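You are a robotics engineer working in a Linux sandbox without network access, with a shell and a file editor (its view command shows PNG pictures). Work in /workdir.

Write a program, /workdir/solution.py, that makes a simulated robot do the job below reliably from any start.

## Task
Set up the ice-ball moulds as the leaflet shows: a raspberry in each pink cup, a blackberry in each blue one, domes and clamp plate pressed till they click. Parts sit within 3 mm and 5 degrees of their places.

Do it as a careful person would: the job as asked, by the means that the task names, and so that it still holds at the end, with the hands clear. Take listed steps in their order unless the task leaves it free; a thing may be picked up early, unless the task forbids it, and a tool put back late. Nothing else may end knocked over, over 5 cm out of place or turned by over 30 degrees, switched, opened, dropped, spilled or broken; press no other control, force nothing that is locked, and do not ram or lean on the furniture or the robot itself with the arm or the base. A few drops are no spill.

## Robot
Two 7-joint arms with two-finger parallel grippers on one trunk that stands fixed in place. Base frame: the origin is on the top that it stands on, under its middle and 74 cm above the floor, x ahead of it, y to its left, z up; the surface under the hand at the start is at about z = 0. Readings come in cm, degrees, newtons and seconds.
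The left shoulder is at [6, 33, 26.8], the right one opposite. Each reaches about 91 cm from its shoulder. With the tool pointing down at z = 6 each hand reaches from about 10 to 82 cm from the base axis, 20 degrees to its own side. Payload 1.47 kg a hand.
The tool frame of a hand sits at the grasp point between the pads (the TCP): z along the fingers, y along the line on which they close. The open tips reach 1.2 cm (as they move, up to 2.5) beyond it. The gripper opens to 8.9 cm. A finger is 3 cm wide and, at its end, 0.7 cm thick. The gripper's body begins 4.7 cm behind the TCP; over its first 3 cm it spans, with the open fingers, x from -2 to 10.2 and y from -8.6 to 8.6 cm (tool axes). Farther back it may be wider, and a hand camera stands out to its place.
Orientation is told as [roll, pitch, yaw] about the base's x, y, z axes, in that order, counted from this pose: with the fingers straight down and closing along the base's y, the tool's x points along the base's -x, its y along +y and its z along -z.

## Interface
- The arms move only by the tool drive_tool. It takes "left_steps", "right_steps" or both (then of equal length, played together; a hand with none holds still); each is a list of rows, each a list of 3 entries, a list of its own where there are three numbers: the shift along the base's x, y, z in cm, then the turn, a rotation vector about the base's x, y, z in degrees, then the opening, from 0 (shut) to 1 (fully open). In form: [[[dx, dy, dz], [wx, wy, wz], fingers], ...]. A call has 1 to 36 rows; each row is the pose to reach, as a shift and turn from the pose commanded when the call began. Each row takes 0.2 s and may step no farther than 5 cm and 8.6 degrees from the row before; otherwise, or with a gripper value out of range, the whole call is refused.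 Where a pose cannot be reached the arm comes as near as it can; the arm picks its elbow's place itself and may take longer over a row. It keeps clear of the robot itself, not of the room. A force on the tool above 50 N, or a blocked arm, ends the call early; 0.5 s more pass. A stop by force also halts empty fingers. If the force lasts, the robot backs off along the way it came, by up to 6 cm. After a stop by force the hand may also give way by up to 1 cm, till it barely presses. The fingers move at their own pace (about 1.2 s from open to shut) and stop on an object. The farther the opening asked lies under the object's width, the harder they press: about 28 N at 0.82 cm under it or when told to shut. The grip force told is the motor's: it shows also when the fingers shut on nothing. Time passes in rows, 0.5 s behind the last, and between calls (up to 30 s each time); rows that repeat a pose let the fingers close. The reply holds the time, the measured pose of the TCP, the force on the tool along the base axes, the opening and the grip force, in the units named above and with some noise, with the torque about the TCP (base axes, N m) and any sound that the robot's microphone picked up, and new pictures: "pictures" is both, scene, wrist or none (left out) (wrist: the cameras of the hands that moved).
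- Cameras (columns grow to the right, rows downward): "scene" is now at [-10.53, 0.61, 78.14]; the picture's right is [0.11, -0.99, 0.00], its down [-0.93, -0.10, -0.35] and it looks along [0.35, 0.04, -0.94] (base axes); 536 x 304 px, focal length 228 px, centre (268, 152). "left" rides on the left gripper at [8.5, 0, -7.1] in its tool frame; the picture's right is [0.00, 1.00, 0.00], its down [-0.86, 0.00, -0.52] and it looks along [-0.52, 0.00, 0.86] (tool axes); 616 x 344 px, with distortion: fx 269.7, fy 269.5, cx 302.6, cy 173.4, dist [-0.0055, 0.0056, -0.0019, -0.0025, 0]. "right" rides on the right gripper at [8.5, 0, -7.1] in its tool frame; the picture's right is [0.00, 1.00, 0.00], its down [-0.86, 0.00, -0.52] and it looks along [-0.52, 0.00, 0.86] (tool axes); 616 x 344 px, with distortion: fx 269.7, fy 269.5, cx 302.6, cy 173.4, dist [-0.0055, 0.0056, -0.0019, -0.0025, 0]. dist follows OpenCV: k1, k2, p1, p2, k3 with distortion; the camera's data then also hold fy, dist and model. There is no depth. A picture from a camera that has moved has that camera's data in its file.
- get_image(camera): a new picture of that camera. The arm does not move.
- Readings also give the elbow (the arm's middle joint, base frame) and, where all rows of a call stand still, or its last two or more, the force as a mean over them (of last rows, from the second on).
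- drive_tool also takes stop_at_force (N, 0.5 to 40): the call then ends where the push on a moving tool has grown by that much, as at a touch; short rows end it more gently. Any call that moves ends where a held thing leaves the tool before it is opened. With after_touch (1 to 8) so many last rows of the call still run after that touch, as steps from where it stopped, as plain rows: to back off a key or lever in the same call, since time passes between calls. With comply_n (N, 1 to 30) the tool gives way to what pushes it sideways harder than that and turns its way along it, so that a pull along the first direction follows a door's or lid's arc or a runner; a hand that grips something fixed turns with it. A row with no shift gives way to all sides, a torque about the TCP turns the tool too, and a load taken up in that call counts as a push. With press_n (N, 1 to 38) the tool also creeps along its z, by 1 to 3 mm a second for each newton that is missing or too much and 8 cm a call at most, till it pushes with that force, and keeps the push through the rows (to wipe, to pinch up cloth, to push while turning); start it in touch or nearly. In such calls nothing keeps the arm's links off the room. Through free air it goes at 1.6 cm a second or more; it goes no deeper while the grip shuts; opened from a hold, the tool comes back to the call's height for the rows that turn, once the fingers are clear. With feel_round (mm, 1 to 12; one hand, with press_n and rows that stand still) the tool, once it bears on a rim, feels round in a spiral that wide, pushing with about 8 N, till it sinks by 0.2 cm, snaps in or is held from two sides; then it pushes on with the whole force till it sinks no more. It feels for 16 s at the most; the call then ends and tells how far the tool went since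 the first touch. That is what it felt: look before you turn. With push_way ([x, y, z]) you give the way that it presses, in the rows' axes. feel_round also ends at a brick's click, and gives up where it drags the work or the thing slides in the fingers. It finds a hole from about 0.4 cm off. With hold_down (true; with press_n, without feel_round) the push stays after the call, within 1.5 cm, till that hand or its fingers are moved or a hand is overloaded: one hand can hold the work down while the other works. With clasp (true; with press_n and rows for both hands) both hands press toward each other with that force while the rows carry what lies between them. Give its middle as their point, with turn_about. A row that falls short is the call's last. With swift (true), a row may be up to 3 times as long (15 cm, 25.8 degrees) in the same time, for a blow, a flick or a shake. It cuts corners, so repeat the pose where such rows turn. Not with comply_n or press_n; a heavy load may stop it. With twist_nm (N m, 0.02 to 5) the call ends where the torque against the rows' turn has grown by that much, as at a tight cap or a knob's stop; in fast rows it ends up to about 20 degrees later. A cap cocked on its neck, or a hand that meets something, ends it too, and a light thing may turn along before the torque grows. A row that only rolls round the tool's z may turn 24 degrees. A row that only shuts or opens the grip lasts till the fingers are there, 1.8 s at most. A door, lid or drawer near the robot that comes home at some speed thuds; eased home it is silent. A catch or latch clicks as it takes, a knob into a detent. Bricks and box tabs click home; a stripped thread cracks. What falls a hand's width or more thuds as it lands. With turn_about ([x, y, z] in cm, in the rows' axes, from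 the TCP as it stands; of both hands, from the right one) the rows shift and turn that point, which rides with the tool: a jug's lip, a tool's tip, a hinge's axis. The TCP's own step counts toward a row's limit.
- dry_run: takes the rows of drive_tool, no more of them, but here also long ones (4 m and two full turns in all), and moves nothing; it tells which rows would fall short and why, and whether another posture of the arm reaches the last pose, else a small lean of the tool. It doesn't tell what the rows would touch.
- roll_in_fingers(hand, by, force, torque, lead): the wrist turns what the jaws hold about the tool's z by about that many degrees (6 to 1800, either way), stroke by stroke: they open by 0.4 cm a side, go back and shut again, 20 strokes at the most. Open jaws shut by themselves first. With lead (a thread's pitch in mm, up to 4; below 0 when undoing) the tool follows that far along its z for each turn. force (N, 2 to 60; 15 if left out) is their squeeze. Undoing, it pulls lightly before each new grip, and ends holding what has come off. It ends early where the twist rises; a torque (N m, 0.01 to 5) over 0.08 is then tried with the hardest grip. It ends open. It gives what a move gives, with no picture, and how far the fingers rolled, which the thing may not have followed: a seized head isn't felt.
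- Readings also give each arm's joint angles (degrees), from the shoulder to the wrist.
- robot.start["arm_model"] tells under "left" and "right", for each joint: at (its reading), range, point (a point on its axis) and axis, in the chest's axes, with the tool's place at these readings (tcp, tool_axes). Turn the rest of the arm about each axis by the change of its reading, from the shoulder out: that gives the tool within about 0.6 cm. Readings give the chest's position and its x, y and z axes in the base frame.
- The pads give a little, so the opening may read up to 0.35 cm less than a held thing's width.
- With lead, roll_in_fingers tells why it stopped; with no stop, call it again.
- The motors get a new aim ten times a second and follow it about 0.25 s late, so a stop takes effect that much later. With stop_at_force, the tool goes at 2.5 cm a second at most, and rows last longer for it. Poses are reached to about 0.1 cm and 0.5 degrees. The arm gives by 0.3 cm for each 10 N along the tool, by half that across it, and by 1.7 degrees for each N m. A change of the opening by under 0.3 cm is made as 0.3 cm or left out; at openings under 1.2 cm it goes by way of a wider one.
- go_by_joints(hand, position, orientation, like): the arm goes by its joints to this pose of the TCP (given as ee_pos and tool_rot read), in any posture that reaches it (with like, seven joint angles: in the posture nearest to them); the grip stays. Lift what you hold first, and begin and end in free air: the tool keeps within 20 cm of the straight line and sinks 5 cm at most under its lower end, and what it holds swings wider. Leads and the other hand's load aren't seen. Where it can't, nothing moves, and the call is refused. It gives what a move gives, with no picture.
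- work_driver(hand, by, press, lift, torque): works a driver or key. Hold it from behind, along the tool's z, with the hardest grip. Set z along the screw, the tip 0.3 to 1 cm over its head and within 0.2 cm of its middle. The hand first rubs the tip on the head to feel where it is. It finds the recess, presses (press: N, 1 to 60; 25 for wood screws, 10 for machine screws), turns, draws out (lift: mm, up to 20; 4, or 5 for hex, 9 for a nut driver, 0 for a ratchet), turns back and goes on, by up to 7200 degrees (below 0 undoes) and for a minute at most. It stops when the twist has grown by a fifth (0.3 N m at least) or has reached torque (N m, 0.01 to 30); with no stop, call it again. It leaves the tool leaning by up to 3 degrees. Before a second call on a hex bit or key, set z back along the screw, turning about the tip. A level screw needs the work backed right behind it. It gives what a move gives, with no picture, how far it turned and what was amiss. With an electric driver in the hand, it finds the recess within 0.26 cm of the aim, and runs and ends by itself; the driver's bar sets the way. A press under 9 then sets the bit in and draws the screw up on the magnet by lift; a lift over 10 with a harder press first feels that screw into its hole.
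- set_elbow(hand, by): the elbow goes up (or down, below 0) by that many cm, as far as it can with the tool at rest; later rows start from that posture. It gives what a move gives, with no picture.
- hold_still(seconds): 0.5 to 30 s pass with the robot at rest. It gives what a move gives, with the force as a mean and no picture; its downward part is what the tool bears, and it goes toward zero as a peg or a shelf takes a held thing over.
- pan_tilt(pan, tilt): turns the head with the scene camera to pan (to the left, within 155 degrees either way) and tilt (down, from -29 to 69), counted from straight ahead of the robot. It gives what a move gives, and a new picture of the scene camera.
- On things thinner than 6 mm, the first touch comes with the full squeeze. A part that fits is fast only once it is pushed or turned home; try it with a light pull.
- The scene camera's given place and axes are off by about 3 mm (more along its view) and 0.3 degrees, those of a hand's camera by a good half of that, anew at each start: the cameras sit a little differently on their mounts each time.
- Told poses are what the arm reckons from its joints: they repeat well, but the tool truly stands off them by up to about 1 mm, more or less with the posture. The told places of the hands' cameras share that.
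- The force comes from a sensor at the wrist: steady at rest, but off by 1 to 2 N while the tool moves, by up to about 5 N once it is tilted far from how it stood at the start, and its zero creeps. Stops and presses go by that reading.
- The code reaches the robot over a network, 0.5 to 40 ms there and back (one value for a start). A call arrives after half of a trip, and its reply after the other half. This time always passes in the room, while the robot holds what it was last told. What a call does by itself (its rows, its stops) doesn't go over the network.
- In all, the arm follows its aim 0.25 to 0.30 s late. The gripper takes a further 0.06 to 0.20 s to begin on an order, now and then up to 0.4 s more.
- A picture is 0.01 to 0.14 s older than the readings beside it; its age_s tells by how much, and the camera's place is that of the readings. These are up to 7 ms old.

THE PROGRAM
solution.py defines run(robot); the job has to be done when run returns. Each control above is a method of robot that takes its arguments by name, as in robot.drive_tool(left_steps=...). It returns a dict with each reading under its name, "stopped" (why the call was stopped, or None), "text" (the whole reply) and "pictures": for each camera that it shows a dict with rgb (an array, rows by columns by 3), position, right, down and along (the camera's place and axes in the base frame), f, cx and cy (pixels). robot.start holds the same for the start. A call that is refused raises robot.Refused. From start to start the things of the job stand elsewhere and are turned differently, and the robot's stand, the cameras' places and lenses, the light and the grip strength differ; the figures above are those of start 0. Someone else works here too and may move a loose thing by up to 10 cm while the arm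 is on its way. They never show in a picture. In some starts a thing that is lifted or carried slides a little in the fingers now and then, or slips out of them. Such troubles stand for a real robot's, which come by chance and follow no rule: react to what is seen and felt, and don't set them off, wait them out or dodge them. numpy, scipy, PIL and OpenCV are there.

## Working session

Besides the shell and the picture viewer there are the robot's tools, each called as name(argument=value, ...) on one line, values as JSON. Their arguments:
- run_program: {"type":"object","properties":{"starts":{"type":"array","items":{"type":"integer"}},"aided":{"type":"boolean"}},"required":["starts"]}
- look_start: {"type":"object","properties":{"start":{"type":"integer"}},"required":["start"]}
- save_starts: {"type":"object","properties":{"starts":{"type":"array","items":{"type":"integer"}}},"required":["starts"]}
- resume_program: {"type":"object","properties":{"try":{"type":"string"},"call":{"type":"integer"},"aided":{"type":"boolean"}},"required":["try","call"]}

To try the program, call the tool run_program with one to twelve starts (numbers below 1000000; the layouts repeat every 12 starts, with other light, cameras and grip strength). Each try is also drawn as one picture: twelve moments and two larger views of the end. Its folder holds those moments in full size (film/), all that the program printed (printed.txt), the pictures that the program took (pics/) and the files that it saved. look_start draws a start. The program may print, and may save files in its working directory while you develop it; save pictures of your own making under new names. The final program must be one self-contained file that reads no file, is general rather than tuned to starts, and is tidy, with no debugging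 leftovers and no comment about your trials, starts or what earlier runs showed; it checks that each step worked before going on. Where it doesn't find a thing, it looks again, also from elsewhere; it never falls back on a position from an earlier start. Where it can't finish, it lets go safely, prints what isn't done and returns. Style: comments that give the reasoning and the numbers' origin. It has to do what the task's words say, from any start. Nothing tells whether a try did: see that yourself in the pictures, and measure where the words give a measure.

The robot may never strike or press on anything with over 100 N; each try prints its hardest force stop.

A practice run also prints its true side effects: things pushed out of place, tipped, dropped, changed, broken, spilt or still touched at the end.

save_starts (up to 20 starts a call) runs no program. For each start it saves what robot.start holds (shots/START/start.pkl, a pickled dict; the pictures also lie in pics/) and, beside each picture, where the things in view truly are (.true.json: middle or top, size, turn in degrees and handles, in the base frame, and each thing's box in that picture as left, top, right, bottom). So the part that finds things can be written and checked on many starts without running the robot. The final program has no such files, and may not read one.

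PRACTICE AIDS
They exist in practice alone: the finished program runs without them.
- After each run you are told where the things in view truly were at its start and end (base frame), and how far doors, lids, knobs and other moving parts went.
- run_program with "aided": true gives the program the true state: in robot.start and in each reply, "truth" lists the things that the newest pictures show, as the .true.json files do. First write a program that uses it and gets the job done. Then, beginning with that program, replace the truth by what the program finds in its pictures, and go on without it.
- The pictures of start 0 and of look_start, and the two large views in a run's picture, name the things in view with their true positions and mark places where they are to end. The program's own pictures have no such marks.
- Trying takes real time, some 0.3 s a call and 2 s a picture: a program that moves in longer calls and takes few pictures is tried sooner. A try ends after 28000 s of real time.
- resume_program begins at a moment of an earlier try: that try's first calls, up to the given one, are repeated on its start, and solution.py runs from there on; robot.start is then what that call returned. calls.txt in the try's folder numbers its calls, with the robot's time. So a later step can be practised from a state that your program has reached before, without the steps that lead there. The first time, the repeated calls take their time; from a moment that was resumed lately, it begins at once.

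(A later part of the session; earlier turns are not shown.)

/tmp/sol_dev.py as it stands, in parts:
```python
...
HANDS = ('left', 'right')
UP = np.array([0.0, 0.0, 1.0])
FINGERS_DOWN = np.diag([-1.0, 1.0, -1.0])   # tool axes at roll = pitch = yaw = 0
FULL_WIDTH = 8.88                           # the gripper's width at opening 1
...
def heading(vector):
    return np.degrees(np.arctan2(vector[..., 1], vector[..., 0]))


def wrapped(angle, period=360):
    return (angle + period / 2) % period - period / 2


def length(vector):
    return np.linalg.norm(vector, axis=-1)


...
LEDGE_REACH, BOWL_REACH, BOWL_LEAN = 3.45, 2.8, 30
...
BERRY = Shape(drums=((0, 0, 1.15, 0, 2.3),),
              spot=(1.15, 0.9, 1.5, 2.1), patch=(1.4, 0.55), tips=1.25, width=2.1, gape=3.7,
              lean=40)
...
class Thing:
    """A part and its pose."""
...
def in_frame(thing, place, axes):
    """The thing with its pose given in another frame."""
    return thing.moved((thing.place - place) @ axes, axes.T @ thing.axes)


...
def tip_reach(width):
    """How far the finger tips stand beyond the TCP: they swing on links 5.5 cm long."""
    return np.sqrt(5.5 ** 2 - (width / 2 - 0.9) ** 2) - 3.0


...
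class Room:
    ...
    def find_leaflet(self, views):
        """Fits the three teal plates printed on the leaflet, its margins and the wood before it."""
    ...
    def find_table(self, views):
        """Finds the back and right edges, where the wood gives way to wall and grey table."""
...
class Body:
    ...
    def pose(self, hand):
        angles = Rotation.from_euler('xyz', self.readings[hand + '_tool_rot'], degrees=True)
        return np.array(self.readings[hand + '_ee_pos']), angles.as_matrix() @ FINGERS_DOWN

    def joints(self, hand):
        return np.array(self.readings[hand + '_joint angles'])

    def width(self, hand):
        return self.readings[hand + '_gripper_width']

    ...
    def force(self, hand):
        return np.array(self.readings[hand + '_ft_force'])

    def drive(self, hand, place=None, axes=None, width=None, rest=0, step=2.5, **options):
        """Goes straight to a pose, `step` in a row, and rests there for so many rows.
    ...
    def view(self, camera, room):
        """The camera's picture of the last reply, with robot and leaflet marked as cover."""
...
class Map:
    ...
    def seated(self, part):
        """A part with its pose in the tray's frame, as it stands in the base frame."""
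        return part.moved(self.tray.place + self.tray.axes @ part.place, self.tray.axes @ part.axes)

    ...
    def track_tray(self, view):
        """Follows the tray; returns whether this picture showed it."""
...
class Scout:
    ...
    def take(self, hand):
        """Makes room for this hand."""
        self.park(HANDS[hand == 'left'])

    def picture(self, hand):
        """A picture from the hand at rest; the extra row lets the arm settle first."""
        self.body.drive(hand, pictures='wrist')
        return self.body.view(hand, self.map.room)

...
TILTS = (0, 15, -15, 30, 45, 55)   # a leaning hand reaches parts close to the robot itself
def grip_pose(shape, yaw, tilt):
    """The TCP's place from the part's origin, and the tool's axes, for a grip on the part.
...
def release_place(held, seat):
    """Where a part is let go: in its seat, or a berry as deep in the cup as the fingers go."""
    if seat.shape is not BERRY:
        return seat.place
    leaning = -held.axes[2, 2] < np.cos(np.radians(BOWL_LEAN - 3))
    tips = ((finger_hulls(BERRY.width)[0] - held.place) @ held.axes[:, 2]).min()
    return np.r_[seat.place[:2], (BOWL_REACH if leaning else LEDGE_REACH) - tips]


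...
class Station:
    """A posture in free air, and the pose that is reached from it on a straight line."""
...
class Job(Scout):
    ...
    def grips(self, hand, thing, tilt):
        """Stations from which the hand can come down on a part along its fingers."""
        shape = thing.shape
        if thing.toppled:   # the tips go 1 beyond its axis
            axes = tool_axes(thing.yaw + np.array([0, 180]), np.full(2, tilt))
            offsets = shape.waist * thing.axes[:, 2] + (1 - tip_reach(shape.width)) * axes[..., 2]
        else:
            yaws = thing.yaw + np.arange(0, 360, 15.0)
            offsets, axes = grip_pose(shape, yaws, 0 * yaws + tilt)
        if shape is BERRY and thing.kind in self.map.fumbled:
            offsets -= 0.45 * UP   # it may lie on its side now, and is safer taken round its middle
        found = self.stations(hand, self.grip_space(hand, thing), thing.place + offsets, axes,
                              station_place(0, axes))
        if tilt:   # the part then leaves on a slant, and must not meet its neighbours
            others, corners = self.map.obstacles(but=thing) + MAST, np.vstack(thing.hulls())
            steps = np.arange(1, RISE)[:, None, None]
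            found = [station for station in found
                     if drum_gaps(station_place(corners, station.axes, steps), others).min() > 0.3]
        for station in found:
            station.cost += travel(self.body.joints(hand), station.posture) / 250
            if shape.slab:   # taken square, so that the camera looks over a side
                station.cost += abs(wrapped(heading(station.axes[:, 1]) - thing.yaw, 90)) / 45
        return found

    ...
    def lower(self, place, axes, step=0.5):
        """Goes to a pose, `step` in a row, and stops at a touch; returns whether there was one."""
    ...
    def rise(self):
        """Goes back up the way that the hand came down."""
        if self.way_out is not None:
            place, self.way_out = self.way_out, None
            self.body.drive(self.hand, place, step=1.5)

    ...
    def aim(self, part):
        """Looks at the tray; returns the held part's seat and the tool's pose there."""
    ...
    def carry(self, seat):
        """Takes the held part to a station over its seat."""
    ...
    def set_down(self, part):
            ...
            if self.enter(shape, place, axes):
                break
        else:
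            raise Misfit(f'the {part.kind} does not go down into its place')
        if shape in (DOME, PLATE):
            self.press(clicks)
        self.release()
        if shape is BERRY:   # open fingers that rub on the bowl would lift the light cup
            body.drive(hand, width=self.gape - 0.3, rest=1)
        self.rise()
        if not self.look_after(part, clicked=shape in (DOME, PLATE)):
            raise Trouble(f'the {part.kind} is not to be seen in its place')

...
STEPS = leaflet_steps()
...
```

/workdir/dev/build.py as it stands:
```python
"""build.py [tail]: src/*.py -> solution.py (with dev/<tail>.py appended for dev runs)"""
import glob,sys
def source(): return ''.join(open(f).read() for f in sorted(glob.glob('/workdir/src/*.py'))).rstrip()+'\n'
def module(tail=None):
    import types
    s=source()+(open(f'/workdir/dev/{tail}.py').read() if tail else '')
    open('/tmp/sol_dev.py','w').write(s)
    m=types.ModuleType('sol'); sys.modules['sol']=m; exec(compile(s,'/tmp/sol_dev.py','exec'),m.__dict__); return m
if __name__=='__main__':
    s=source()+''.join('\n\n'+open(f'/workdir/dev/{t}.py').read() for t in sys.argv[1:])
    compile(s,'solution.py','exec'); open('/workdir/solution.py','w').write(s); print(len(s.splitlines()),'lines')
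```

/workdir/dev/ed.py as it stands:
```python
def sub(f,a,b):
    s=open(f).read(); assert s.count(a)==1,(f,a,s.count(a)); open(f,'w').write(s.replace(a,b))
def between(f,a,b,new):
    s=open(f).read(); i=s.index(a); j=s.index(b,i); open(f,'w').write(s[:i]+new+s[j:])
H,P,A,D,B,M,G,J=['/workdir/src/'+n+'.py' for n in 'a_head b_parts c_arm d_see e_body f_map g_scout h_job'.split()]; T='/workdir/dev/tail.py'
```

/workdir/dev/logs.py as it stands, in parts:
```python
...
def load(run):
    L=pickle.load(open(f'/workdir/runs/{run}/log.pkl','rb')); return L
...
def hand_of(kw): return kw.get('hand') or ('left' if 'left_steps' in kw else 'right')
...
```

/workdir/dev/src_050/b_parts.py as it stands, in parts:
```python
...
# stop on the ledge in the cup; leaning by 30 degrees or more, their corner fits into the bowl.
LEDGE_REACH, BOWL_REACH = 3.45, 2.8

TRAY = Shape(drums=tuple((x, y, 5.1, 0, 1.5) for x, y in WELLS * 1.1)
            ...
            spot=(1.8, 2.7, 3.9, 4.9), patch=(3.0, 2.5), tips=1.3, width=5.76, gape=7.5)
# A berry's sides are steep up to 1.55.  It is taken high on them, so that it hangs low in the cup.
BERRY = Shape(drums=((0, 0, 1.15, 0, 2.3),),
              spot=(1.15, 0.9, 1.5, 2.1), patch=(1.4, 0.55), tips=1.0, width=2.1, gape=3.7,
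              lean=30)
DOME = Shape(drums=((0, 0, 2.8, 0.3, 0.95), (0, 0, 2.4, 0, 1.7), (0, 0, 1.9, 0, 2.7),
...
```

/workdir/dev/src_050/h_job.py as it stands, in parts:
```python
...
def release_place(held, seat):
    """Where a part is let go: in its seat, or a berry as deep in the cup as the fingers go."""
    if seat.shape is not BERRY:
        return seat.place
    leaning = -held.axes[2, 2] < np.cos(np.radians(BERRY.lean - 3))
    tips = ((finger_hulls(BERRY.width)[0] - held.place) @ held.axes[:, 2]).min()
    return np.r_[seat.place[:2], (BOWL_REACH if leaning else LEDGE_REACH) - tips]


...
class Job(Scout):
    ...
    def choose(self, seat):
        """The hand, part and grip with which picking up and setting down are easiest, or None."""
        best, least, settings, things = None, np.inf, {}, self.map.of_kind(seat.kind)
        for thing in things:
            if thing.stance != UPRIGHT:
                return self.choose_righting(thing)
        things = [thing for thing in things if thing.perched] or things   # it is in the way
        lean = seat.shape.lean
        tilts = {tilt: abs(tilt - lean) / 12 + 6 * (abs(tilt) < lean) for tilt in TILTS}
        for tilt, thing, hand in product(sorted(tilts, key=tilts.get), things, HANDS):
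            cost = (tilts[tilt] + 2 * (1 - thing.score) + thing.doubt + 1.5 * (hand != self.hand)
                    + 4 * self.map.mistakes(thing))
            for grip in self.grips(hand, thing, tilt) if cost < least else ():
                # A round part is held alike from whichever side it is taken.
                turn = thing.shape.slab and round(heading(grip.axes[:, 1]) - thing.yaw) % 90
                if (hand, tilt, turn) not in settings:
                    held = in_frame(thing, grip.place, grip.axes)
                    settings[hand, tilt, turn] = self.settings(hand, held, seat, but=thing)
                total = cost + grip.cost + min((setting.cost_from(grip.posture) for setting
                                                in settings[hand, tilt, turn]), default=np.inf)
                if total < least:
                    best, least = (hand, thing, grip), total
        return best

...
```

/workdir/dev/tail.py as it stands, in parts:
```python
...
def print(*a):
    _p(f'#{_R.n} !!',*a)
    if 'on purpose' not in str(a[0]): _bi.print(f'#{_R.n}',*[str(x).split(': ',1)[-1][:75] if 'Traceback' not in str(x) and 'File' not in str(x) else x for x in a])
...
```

```bash
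cd /workdir; cat > dev/q10.py <<'EOF'
"""where the fingers' corner stood against the true berry at each close"""
exec(open('dev/logs.py').read().split("if __name__=='__main__' and len")[0])
import glob,re
rows=[]
for run in sorted(g for a in sys.argv[1:] for g in glob.glob(f'runs/{a}_*')):
    L=load(run[5:]); D=open(run+'/detail.txt').read()
    for m in re.finditer(r'#(\d+) closed ask (\S+) (\S+) (\S+) (\w+)',D):
        if not 1.7<float(m[2])<2.3 or m[2]=='1.89': continue
        n=int(m[1]); h=hand_of(L[n][1]); k=max(i for i in range(n) if not isinstance(L[i][2],str) and L[i][2].get('pictures'))
        r=L[n][2]; P=np.array(r[h+'_ee_pos']); A=Rotation.from_euler('xyz',r[h+'_tool_rot'],degrees=True).as_matrix()@FINGERS_DOWN
        C=P+A@(-1.5,0,tip_reach(2.1)); c=[t for t in L[k][2]['truth'] if 'berry' in t['name'] and 'dish' not in t['name']]
        if not c: continue
        b=min(c,key=lambda t:length(np.array(t['centre'])-C)); F=np.array([np.cross(A[:,1],UP),A[:,1]])
        d=F@(C-b['centre']); rel=wrapped(b['yaw']-heading(A[:,1]),45)
        S=[(L[i][2][h+'_gripper_width'],L[i][2][h+'_finger_force'],L[i][2][h+'_ft_force'][2]) for i in range(k+1,n+1)]
        rows.append((round(np.degrees(np.arcsin(A[2,0]))),run[-2:],n,round(d[0],2),round(d[1],2),round(C[2]-b['centre'][2]+1.15,2),b['tilt'],round(rel),float(m[2]),float(m[3]),float(m[4]),m[5],max(s[1] for s in S),max(s[2] for s in S)-S[0][2]))
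for t in sorted({r[0] for r in rows}):
    R=[r for r in rows if r[0]==t and abs(r[3])<1]
    if not R: continue
    X=np.array([r[3:6] for r in R]); print('tilt',t,len(R),'corner x,y,h mean',X.mean(0).round(2),'sd',X.std(0).round(2),'widths',np.percentile([r[9] for r in R],[0,10,50,90]).round(2))
    for r in R:
        if r[11]!='True' or r[9]<1.93 or r[12]>2.6: print('   ',*[round(x,2) if isinstance(x,float) else x for x in r[1:]])
EOF
python3 dev/q10.py 051; echo; python3 dev/q10.py 037 045; python3 dev/logs.py 051_start85 show 230 262 | cut -c1-130
```

```text
tilt 40 46 corner x,y,h mean [0.06 0.   1.12] sd [0.1  0.07 0.16] widths [1.76 1.92 2.01 2.12]
    84 206 0.16 0.14 1.21 0 17 1.91 1.92 1.7 True 1.7 0.1
    85 259 0.12 -0.03 1.11 0 -8 1.76 1.8 1.0 True 1.2 0.3
    86 158 -0.08 0.01 1.3 0 17 1.86 1.92 1.8 True 1.8 0.1
    87 267 0.03 0.01 1.23 0 18 1.91 1.92 1.5 True 1.5 0.3
    89 177 0.24 0.04 1.25 0 1 1.76 1.76 0.1 False 0.2 0.1
    90 166 -0.08 0.03 1.25 0 20 1.91 1.91 1.8 True 1.8 0.2
    91 200 0.05 -0.01 1.24 0 20 1.91 1.92 1.4 True 1.4 0.1
    93 190 0.27 -0.07 1.14 0 0 1.76 1.8 0.1 False 0.2 0.4
    95 137 0.12 0.14 0.93 94 -9 2.21 2.49 5.7 True 5.7 0.3
tilt 45 6 corner x,y,h mean [0.06 0.04 1.09] sd [0.1  0.05 0.21] widths [1.8  1.88 1.98 2.16]
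    84 139 0.07 0.09 1.25 0 7 1.76 1.8 0.0 False 0.1 0.1
tilt 55 2 corner x,y,h mean [ 0.09 -0.02  0.96] sd [0.09 0.03 0.32] widths [1.92 1.94 2.01 2.09]
    93 244 -0.0 -0.06 1.27 0 20 1.91 1.92 1.8 True 1.8 0.0

tilt 30 103 corner x,y,h mean [ 0.37 -0.01  0.95] sd [0.08 0.07 0.09] widths [1.8  1.96 2.04 2.09]
    61 203 0.47 -0.04 1.05 0 22 1.91 1.9 1.4 True 1.4 0.2
    69 207 0.39 0.03 0.93 0 -15 1.76 1.8 1.1 True 1.5 0.2
tilt 45 4 corner x,y,h mean [ 0.06 -0.03  0.97] sd [0.04 0.05 0.07] widths [2.01 2.03 2.08 2.1 ]
230 drive r t380.3 rows 2 d[0. 0. 0.] ask 2.70 {} -> [10.17, 18.24, 4.55] F [-0.7, 0.4, 0.8] w 2.68 0.1  
231 drive r t381.9 rows 4 d[0. 0. 0.] ask 2.16 {} -> [10.17, 18.24, 4.55] F [-0.6, 0.6, 0.8] w 2.2 0.0  
232 drive r t383.0 rows 2 d[0. 0. 0.] ask 2.70 {} -> [10.17, 18.24, 4.54] F [-0.7, 0.5, 0.9] w 2.68 0.1  
233 drive r t384.6 rows 4 d[0. 0. 0.] ask 2.11 {} -> [10.17, 18.24, 4.53] F [-0.6, 0.5, 1.0] w 2.08 0.0  
234 drive r t385.7 rows 2 d[0. 0. 0.] ask 2.70 {} -> [10.17, 18.24, 4.53] F [-0.5, 0.6, 1.0] w 2.68 0.0  
235 drive r t387.2 rows 4 d[0. 0. 0.] ask 2.06 {} -> [10.17, 18.23, 4.52] F [-0.5, 0.5, 1.0] w 2.08 0.0  
236 drive r t388.4 rows 2 d[0. 0. 0.] ask 2.70 {} -> [10.17, 18.23, 4.52] F [-0.6, 0.5, 0.9] w 2.68 0.1  
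237 drive r t390.1 rows 4 d[0. 0. 0.] ask 2.01 {} -> [10.17, 18.23, 4.52] F [-0.7, 0.7, 1.0] w 2.0 0.4  
238 drive r t390.9 rows 1 d[0. 0. 0.] ask 2.01 {} -> [10.17, 18.23, 4.52] F [-0.5, 0.5, 0.8] w 2.0 0.6  
239 drive r t391.6 rows 1 d[0. 0. 0.] ask 2.01 {} -> [10.17, 18.23, 4.52] F [-0.6, 0.6, 1.1] w 2.0 0.6  
240 drive r t392.4 rows 1 d[0. 0. 0.] ask 2.01 {} -> [10.17, 18.23, 4.52] F [-0.6, 0.6, 0.8] w 2.0 0.7  
241 drive r t393.5 rows 2 d[0. 0. 0.] ask 2.70 {} -> [10.17, 18.23, 4.51] F [-0.5, 0.6, 1.0] w 2.72 0.0  
242 drive r t395.1 rows 4 d[0. 0. 0.] ask 1.96 {} -> [10.17, 18.23, 4.51] F [-0.6, 0.7, 1.0] w 2.04 0.7  
243 drive r t395.8 rows 1 d[0. 0. 0.] ask 1.96 {} -> [10.17, 18.23, 4.51] F [-0.5, 0.6, 1.1] w 2.04 0.2  
244 drive r t396.5 rows 1 d[0. 0. 0.] ask 1.96 {} -> [10.17, 18.23, 4.51] F [-0.5, 0.5, 1.2] w 2.04 0.1  
245 drive r t397.3 rows 1 d[0. 0. 0.] ask 1.96 {} -> [10.17, 18.23, 4.51] F [-0.5, 0.5, 1.0] w 2.04 1.0  
246 drive r t398.4 rows 2 d[0. 0. 0.] ask 2.70 {} -> [10.17, 18.23, 4.48] F [-0.6, 0.7, 0.9] w 2.72 0.1  
247 drive r t400.3 rows 4 d[0. 0. 0.] ask 1.91 {} -> [10.17, 18.23, 4.47] F [-0.6, 0.5, 0.8] w 2.08 1.0  stopped in row 4 (right h
248 drive r t401.1 rows 1 d[0. 0. 0.] ask 1.91 {} -> [10.17, 18.23, 4.46] F [-0.7, 0.6, 1.0] w 1.92 0.0  
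249 drive r t401.8 rows 1 d[0. 0. 0.] ask 1.91 {} -> [10.17, 18.23, 4.47] F [-0.6, 0.8, 1.1] w 1.92 0.0  
250 drive r t402.6 rows 1 d[0. 0. 0.] ask 1.91 {} -> [10.17, 18.23, 4.46] F [-0.7, 0.8, 0.9] w 1.92 0.1  
251 drive r t403.9 rows 2 d[0. 0. 0.] ask 2.70 {} -> [10.17, 18.23, 4.46] F [-0.7, 0.7, 1.0] w 2.72 0.1  
252 drive r t405.4 rows 4 d[0. 0. 0.] ask 1.86 {} -> [10.17, 18.23, 4.46] F [-0.8, 0.7, 1.0] w 1.84 0.1  
253 drive r t406.6 rows 2 d[0. 0. 0.] ask 2.70 {} -> [10.17, 18.23, 4.45] F [-0.6, 0.5, 0.9] w 2.72 0.0  
254 drive r t408.1 rows 4 d[0. 0. 0.] ask 1.81 {} -> [10.17, 18.23, 4.45] F [-0.6, 0.7, 0.9] w 1.84 0.0  
255 drive r t409.5 rows 2 d[0. 0. 0.] ask 2.70 {} -> [10.17, 18.23, 4.44] F [-0.7, 0.6, 1.0] w 2.72 0.1  
256 drive r t411.2 rows 4 d[0. 0. 0.] ask 1.76 {} -> [10.17, 18.23, 4.44] F [-0.7, 0.8, 0.9] w 1.8 0.7  
257 drive r t411.9 rows 1 d[0. 0. 0.] ask 1.76 {} -> [10.17, 18.23, 4.44] F [-0.8, 0.7, 0.9] w 1.8 1.2  
258 drive r t412.7 rows 1 d[0. 0. 0.] ask 1.76 {} -> [10.17, 18.23, 4.44] F [-0.8, 0.6, 0.9] w 1.8 0.8  
259 drive r t413.4 rows 1 d[0. 0. 0.] ask 1.76 {} -> [10.17, 18.23, 4.44] F [-0.8, 0.7, 0.9] w 1.8 1.0  
260 drive r t415.8 rows 9 d[ 0.04 -7.73  9.36] ask 1.76 {} -> [10.21, 10.41, 13.86] F [-0.7, 0.8, 0.6] w 1.8 1.0  
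261 go_by r t418.7  {} -> [14.14, 9.34, 14.52] F [-0.7, 0.7, 0.6] w 1.8 1.5  
262 go_by r t419.5  {} -> [15.26, 8.48, 14.93] F [-0.3, 0.8, 0.4] w 1.8 1.0  
```

```bash
cd /workdir; grep "===" runs/051_start86/detail.txt | sed -n 4,6p; grep -c REFUSED runs/051_start86/detail.txt; grep REFUSED runs/051_start86/detail.txt | cut -c1-40; cat > dev/probe.py <<'EOF'
# ---- dev only: how deep leaning fingers go into a seated cup
_FROM='051_start86'
def _run(robot):
    L=_pk.load(open(f'/workdir/runs/{_FROM}/log.pkl','rb')); now=robot.start
    def full(rep): return dict(rep,pictures={c:dict(p,rgb=cv2.imdecode(p['rgb'],1)) for c,p in rep['pictures'].items()})
    robot.start=full(L[0][2]); job=Job(robot); b,m=job.body,job.map
    V=[b.view(c,m.room) for c in ('scene',)+HANDS]
    for n in range(1,9):
        if L[n][0]=='pan_tilt': b.readings=full(L[n][2]); V.append(b.view('scene',m.room))
    m.room.find_leaflet(V); m.room.find_table(V)
    for v in V: m.track_tray(v)
    b.readings=now; m.laid=STEPS[:4]
    for h in HANDS: b.asked[h]=b.width(h)
    hand=job.hand='left'; job.take(hand); job.check_hold=lambda:None
    b.drive(hand,width=FULL_WIDTH); job.picture(hand)
    for part in STEPS[4:7]:
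        for tilt in (30,35,40,45):
            off,axes=grip_pose(BERRY,np.zeros(1),np.full(1,float(tilt)))
            job.held=in_frame(Thing(part.kind,np.zeros(3)),off[0],axes[0]); b.drive(hand,width=2.05)
            job.source=(Station(0,b.joints(hand),0,0),0); out=[]
            try:
                job.carry(m.seated(part)); seat,place,axes=job.aim(part)
                b.drive(hand,np.r_[place[:2],b.pose(hand)[0][2]],axes); job.lower(place+2.2*UP,axes); seat,place,axes=job.aim(part)
                for w in (2.05,2.4):
                    b.drive(hand,place+1.0*UP,axes,width=w,rest=2); f0=b.force(hand)
                    for d in np.arange(0,1.01,.1):
                        b.drive(hand,place-d*UP,axes,rest=1); f=b.force(hand)-f0
                        if length(f)>1.5: break
                    P,A=b.pose(hand); out.append(f'w{w}: {(P+A@(-1.5,0,tip_reach(2.1)))[2]:.2f} F{np.round(f@np.array([np.cross(A[:,1],UP),A[:,1],UP]).T,1)}')
                    b.drive(hand,place+1.0*UP,axes,width=2.0)
                job.rise()
            except Trouble as t: out.append(str(t)); job.rise()
            print(tilt,*out)
EOF
python3 dev/build.py tail probe
```

```text
#73 t=133 === blue cup [ 4.3 -4.3  0.4]
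#94 t=172 === raspberry [4.3 4.3 1.1]
#131 t=235 === blackberry [-4.3  4.3  1.1]
0
2179 lines
```

resume_program(try="051_start86", call=94, aided=true)

```text
start 86: the program ran to its end; ended at 485 s after 288 calls; force stops 0; side effects: none; picture: runs/052_start86/film.png
truly, at the start (base frame, cm): white mould tray middle [23.9, 5.4, 3.5], turned -96.0 degrees; pink mould cup middle [17.5, 21.4, 1.8], turned 161.0 degrees; pink mould cup middle [36.4, 30.9, 1.8], turned -80.0 degrees; large blackberry middle [36.4, 42.5, 1.6], turned 32.0 degrees; blue mould cup middle [42.3, 17.8, 1.8], turned -123.0 degrees; frosted dome middle [27.7, -8.9, 2.3], turned -86.0 degrees; frosted dome middle [29.6, -23.5, 2.3], turned 72.0 degrees; frosted dome middle [40.6, -20.1, 2.3], turned -94.0 degrees; frosted dome middle [38.9, -4.0, 2.3], turned -178.0 degrees; teal clamp plate middle [34.3, -39.7, 1.7], turned 116.0 degrees; square berry dish middle [33.0, 43.9, 0.5], turned -68.0 degrees; leaflet middle [61.8, 14.8, 13.3], turned -102.0 degrees
truly, at the end (base frame, cm): white mould tray middle [23.9, 5.4, 3.5], turned -96.0 degrees; pink mould cup middle [20.0, 10.1, 2.2], turned -40.0 degrees; pink mould cup middle [27.7, 0.8, 2.2], turned -128.0 degrees; blue mould cup middle [19.1, 1.6, 2.2], turned 169.0 degrees; blue mould cup middle [28.6, 9.3, 2.2], turned -131.0 degrees; frosted dome middle [27.7, -8.9, 2.3], turned -86.0 degrees; frosted dome middle [29.6, -23.5, 2.3], turned 72.0 degrees; frosted dome middle [40.6, -20.1, 2.3], turned -94.0 degrees; frosted dome middle [38.9, -4.0, 2.3], turned -178.0 degrees; teal clamp plate middle [34.3, -39.7, 1.7], turned 116.0 degrees; square berry dish middle [33.0, 43.9, 0.5],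 turned -68.0 degrees; leaflet middle [61.8, 14.8, 13.3], turned -102.0 degrees
#21 30 2.44 F[0.4 0.  2.9] 2.66 F[0.6 0.4 1.5]
#47 35 2.25 F[0.8 0.5 1.4] 2.37 F[-0.4 -1.1  1.3]
#71 40 2.08 F[-0.5  0.5  1.7] 2.59 F[ 1.  -0.   5.2]
#99 45 2.00 F[0.2 0.3 2.5] 2.58 F[-0.6  0.6  2.7]
#119 30 2.57 F[-0.2  0.9  3.1] 2.66 F[0.8 0.5 2.4]
#141 35 2.32 F[0.8 0.5 2.3] 2.46 F[ 0.8 -1.6  3. ]
#165 40 2.09 F[ 0.5 -0.   2.4] 2.59 F[-0.5  0.3  1.6]
#194 45 2.01 F[0.5 0.1 2.5] 2.56 F[0.2 0.1 2.7]
#218 30 2.11 F[ 4.4 -0.5  6.6] 2.54 F[0.4 0.5 2.3]
#240 35 2.15 F[ 0.8 -0.1  3.2] 2.62 F[-0.2  0.2  2.2]
#264 40 2.04 F[0.7 0.1 1.4] 2.57 F[-0.1 -0.7  3.8]
#288 45 2.00 F[-0.9  0.6  2.7] 2.68 F[-0.5 -0.6  2.8]
#288 END t=484 cpu 6
```

```bash
cd /workdir; cp dev/src_050/*.py src/; cat > /tmp/e3.py <<'EOF'
exec(open('/workdir/dev/ed.py').read())
sub(P,"LEDGE_REACH, BOWL_REACH = 3.45, 2.8\n","LEDGE_REACH, BOWL_REACH, BOWL_LEAN = 3.45, 2.5, 30\n")
sub(P,"tips=1.0, width=2.1, gape=3.7,\n              lean=30)","tips=0.95, width=2.1, gape=3.7,\n              lean=35)")
sub(P,"# A berry's sides are steep up to 1.55.  It is taken high on them, so that it hangs low in the cup.\n",
 "# A berry is taken at its widest, so that it hangs low in the cup; any higher, it is squeezed out.\n")
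sub(J,"np.radians(BERRY.lean - 3)","np.radians(BOWL_LEAN - 3)")
sub(J,"6 * (abs(tilt) < lean) for tilt in TILTS}","6 * (abs(tilt) < lean) for tilt in TILTS + (lean,)}")
sub(J,"width=self.gape - 0.3, rest=1)","width=self.gape - 0.45, rest=1)")
sub(J,"offsets -= 0.45 * UP","offsets -= 0.3 * UP")
EOF
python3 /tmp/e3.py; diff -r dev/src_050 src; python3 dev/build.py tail
```

```text
diff -r dev/src_050/b_parts.py src/b_parts.py
31c31
< LEDGE_REACH, BOWL_REACH = 3.45, 2.8
---
> LEDGE_REACH, BOWL_REACH, BOWL_LEAN = 3.45, 2.5, 30
42c42
< # A berry's sides are steep up to 1.55.  It is taken high on them, so that it hangs low in the cup.
---
> # A berry is taken at its widest, so that it hangs low in the cup; any higher, it is squeezed out.
44,45c44,45
<               spot=(1.15, 0.9, 1.5, 2.1), patch=(1.4, 0.55), tips=1.0, width=2.1, gape=3.7,
<               lean=30)
---
>               spot=(1.15, 0.9, 1.5, 2.1), patch=(1.4, 0.55), tips=0.95, width=2.1, gape=3.7,
>               lean=35)
diff -r dev/src_050/h_job.py src/h_job.py
29c29
<     leaning = -held.axes[2, 2] < np.cos(np.radians(BERRY.lean - 3))
---
>     leaning = -held.axes[2, 2] < np.cos(np.radians(BOWL_LEAN - 3))
101c101
<             offsets -= 0.45 * UP   # it may lie on its side now, and is safer taken round its middle
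---
>             offsets -= 0.3 * UP   # it may lie on its side now, and is safer taken round its middle
179c179
<         tilts = {tilt: abs(tilt - lean) / 12 + 6 * (abs(tilt) < lean) for tilt in TILTS}
---
>         tilts = {tilt: abs(tilt - lean) / 12 + 6 * (abs(tilt) < lean) for tilt in TILTS + (lean,)}
451c451
<             body.drive(hand, width=self.gape - 0.3, rest=1)
---
>             body.drive(hand, width=self.gape - 0.45, rest=1)
2141 lines
```

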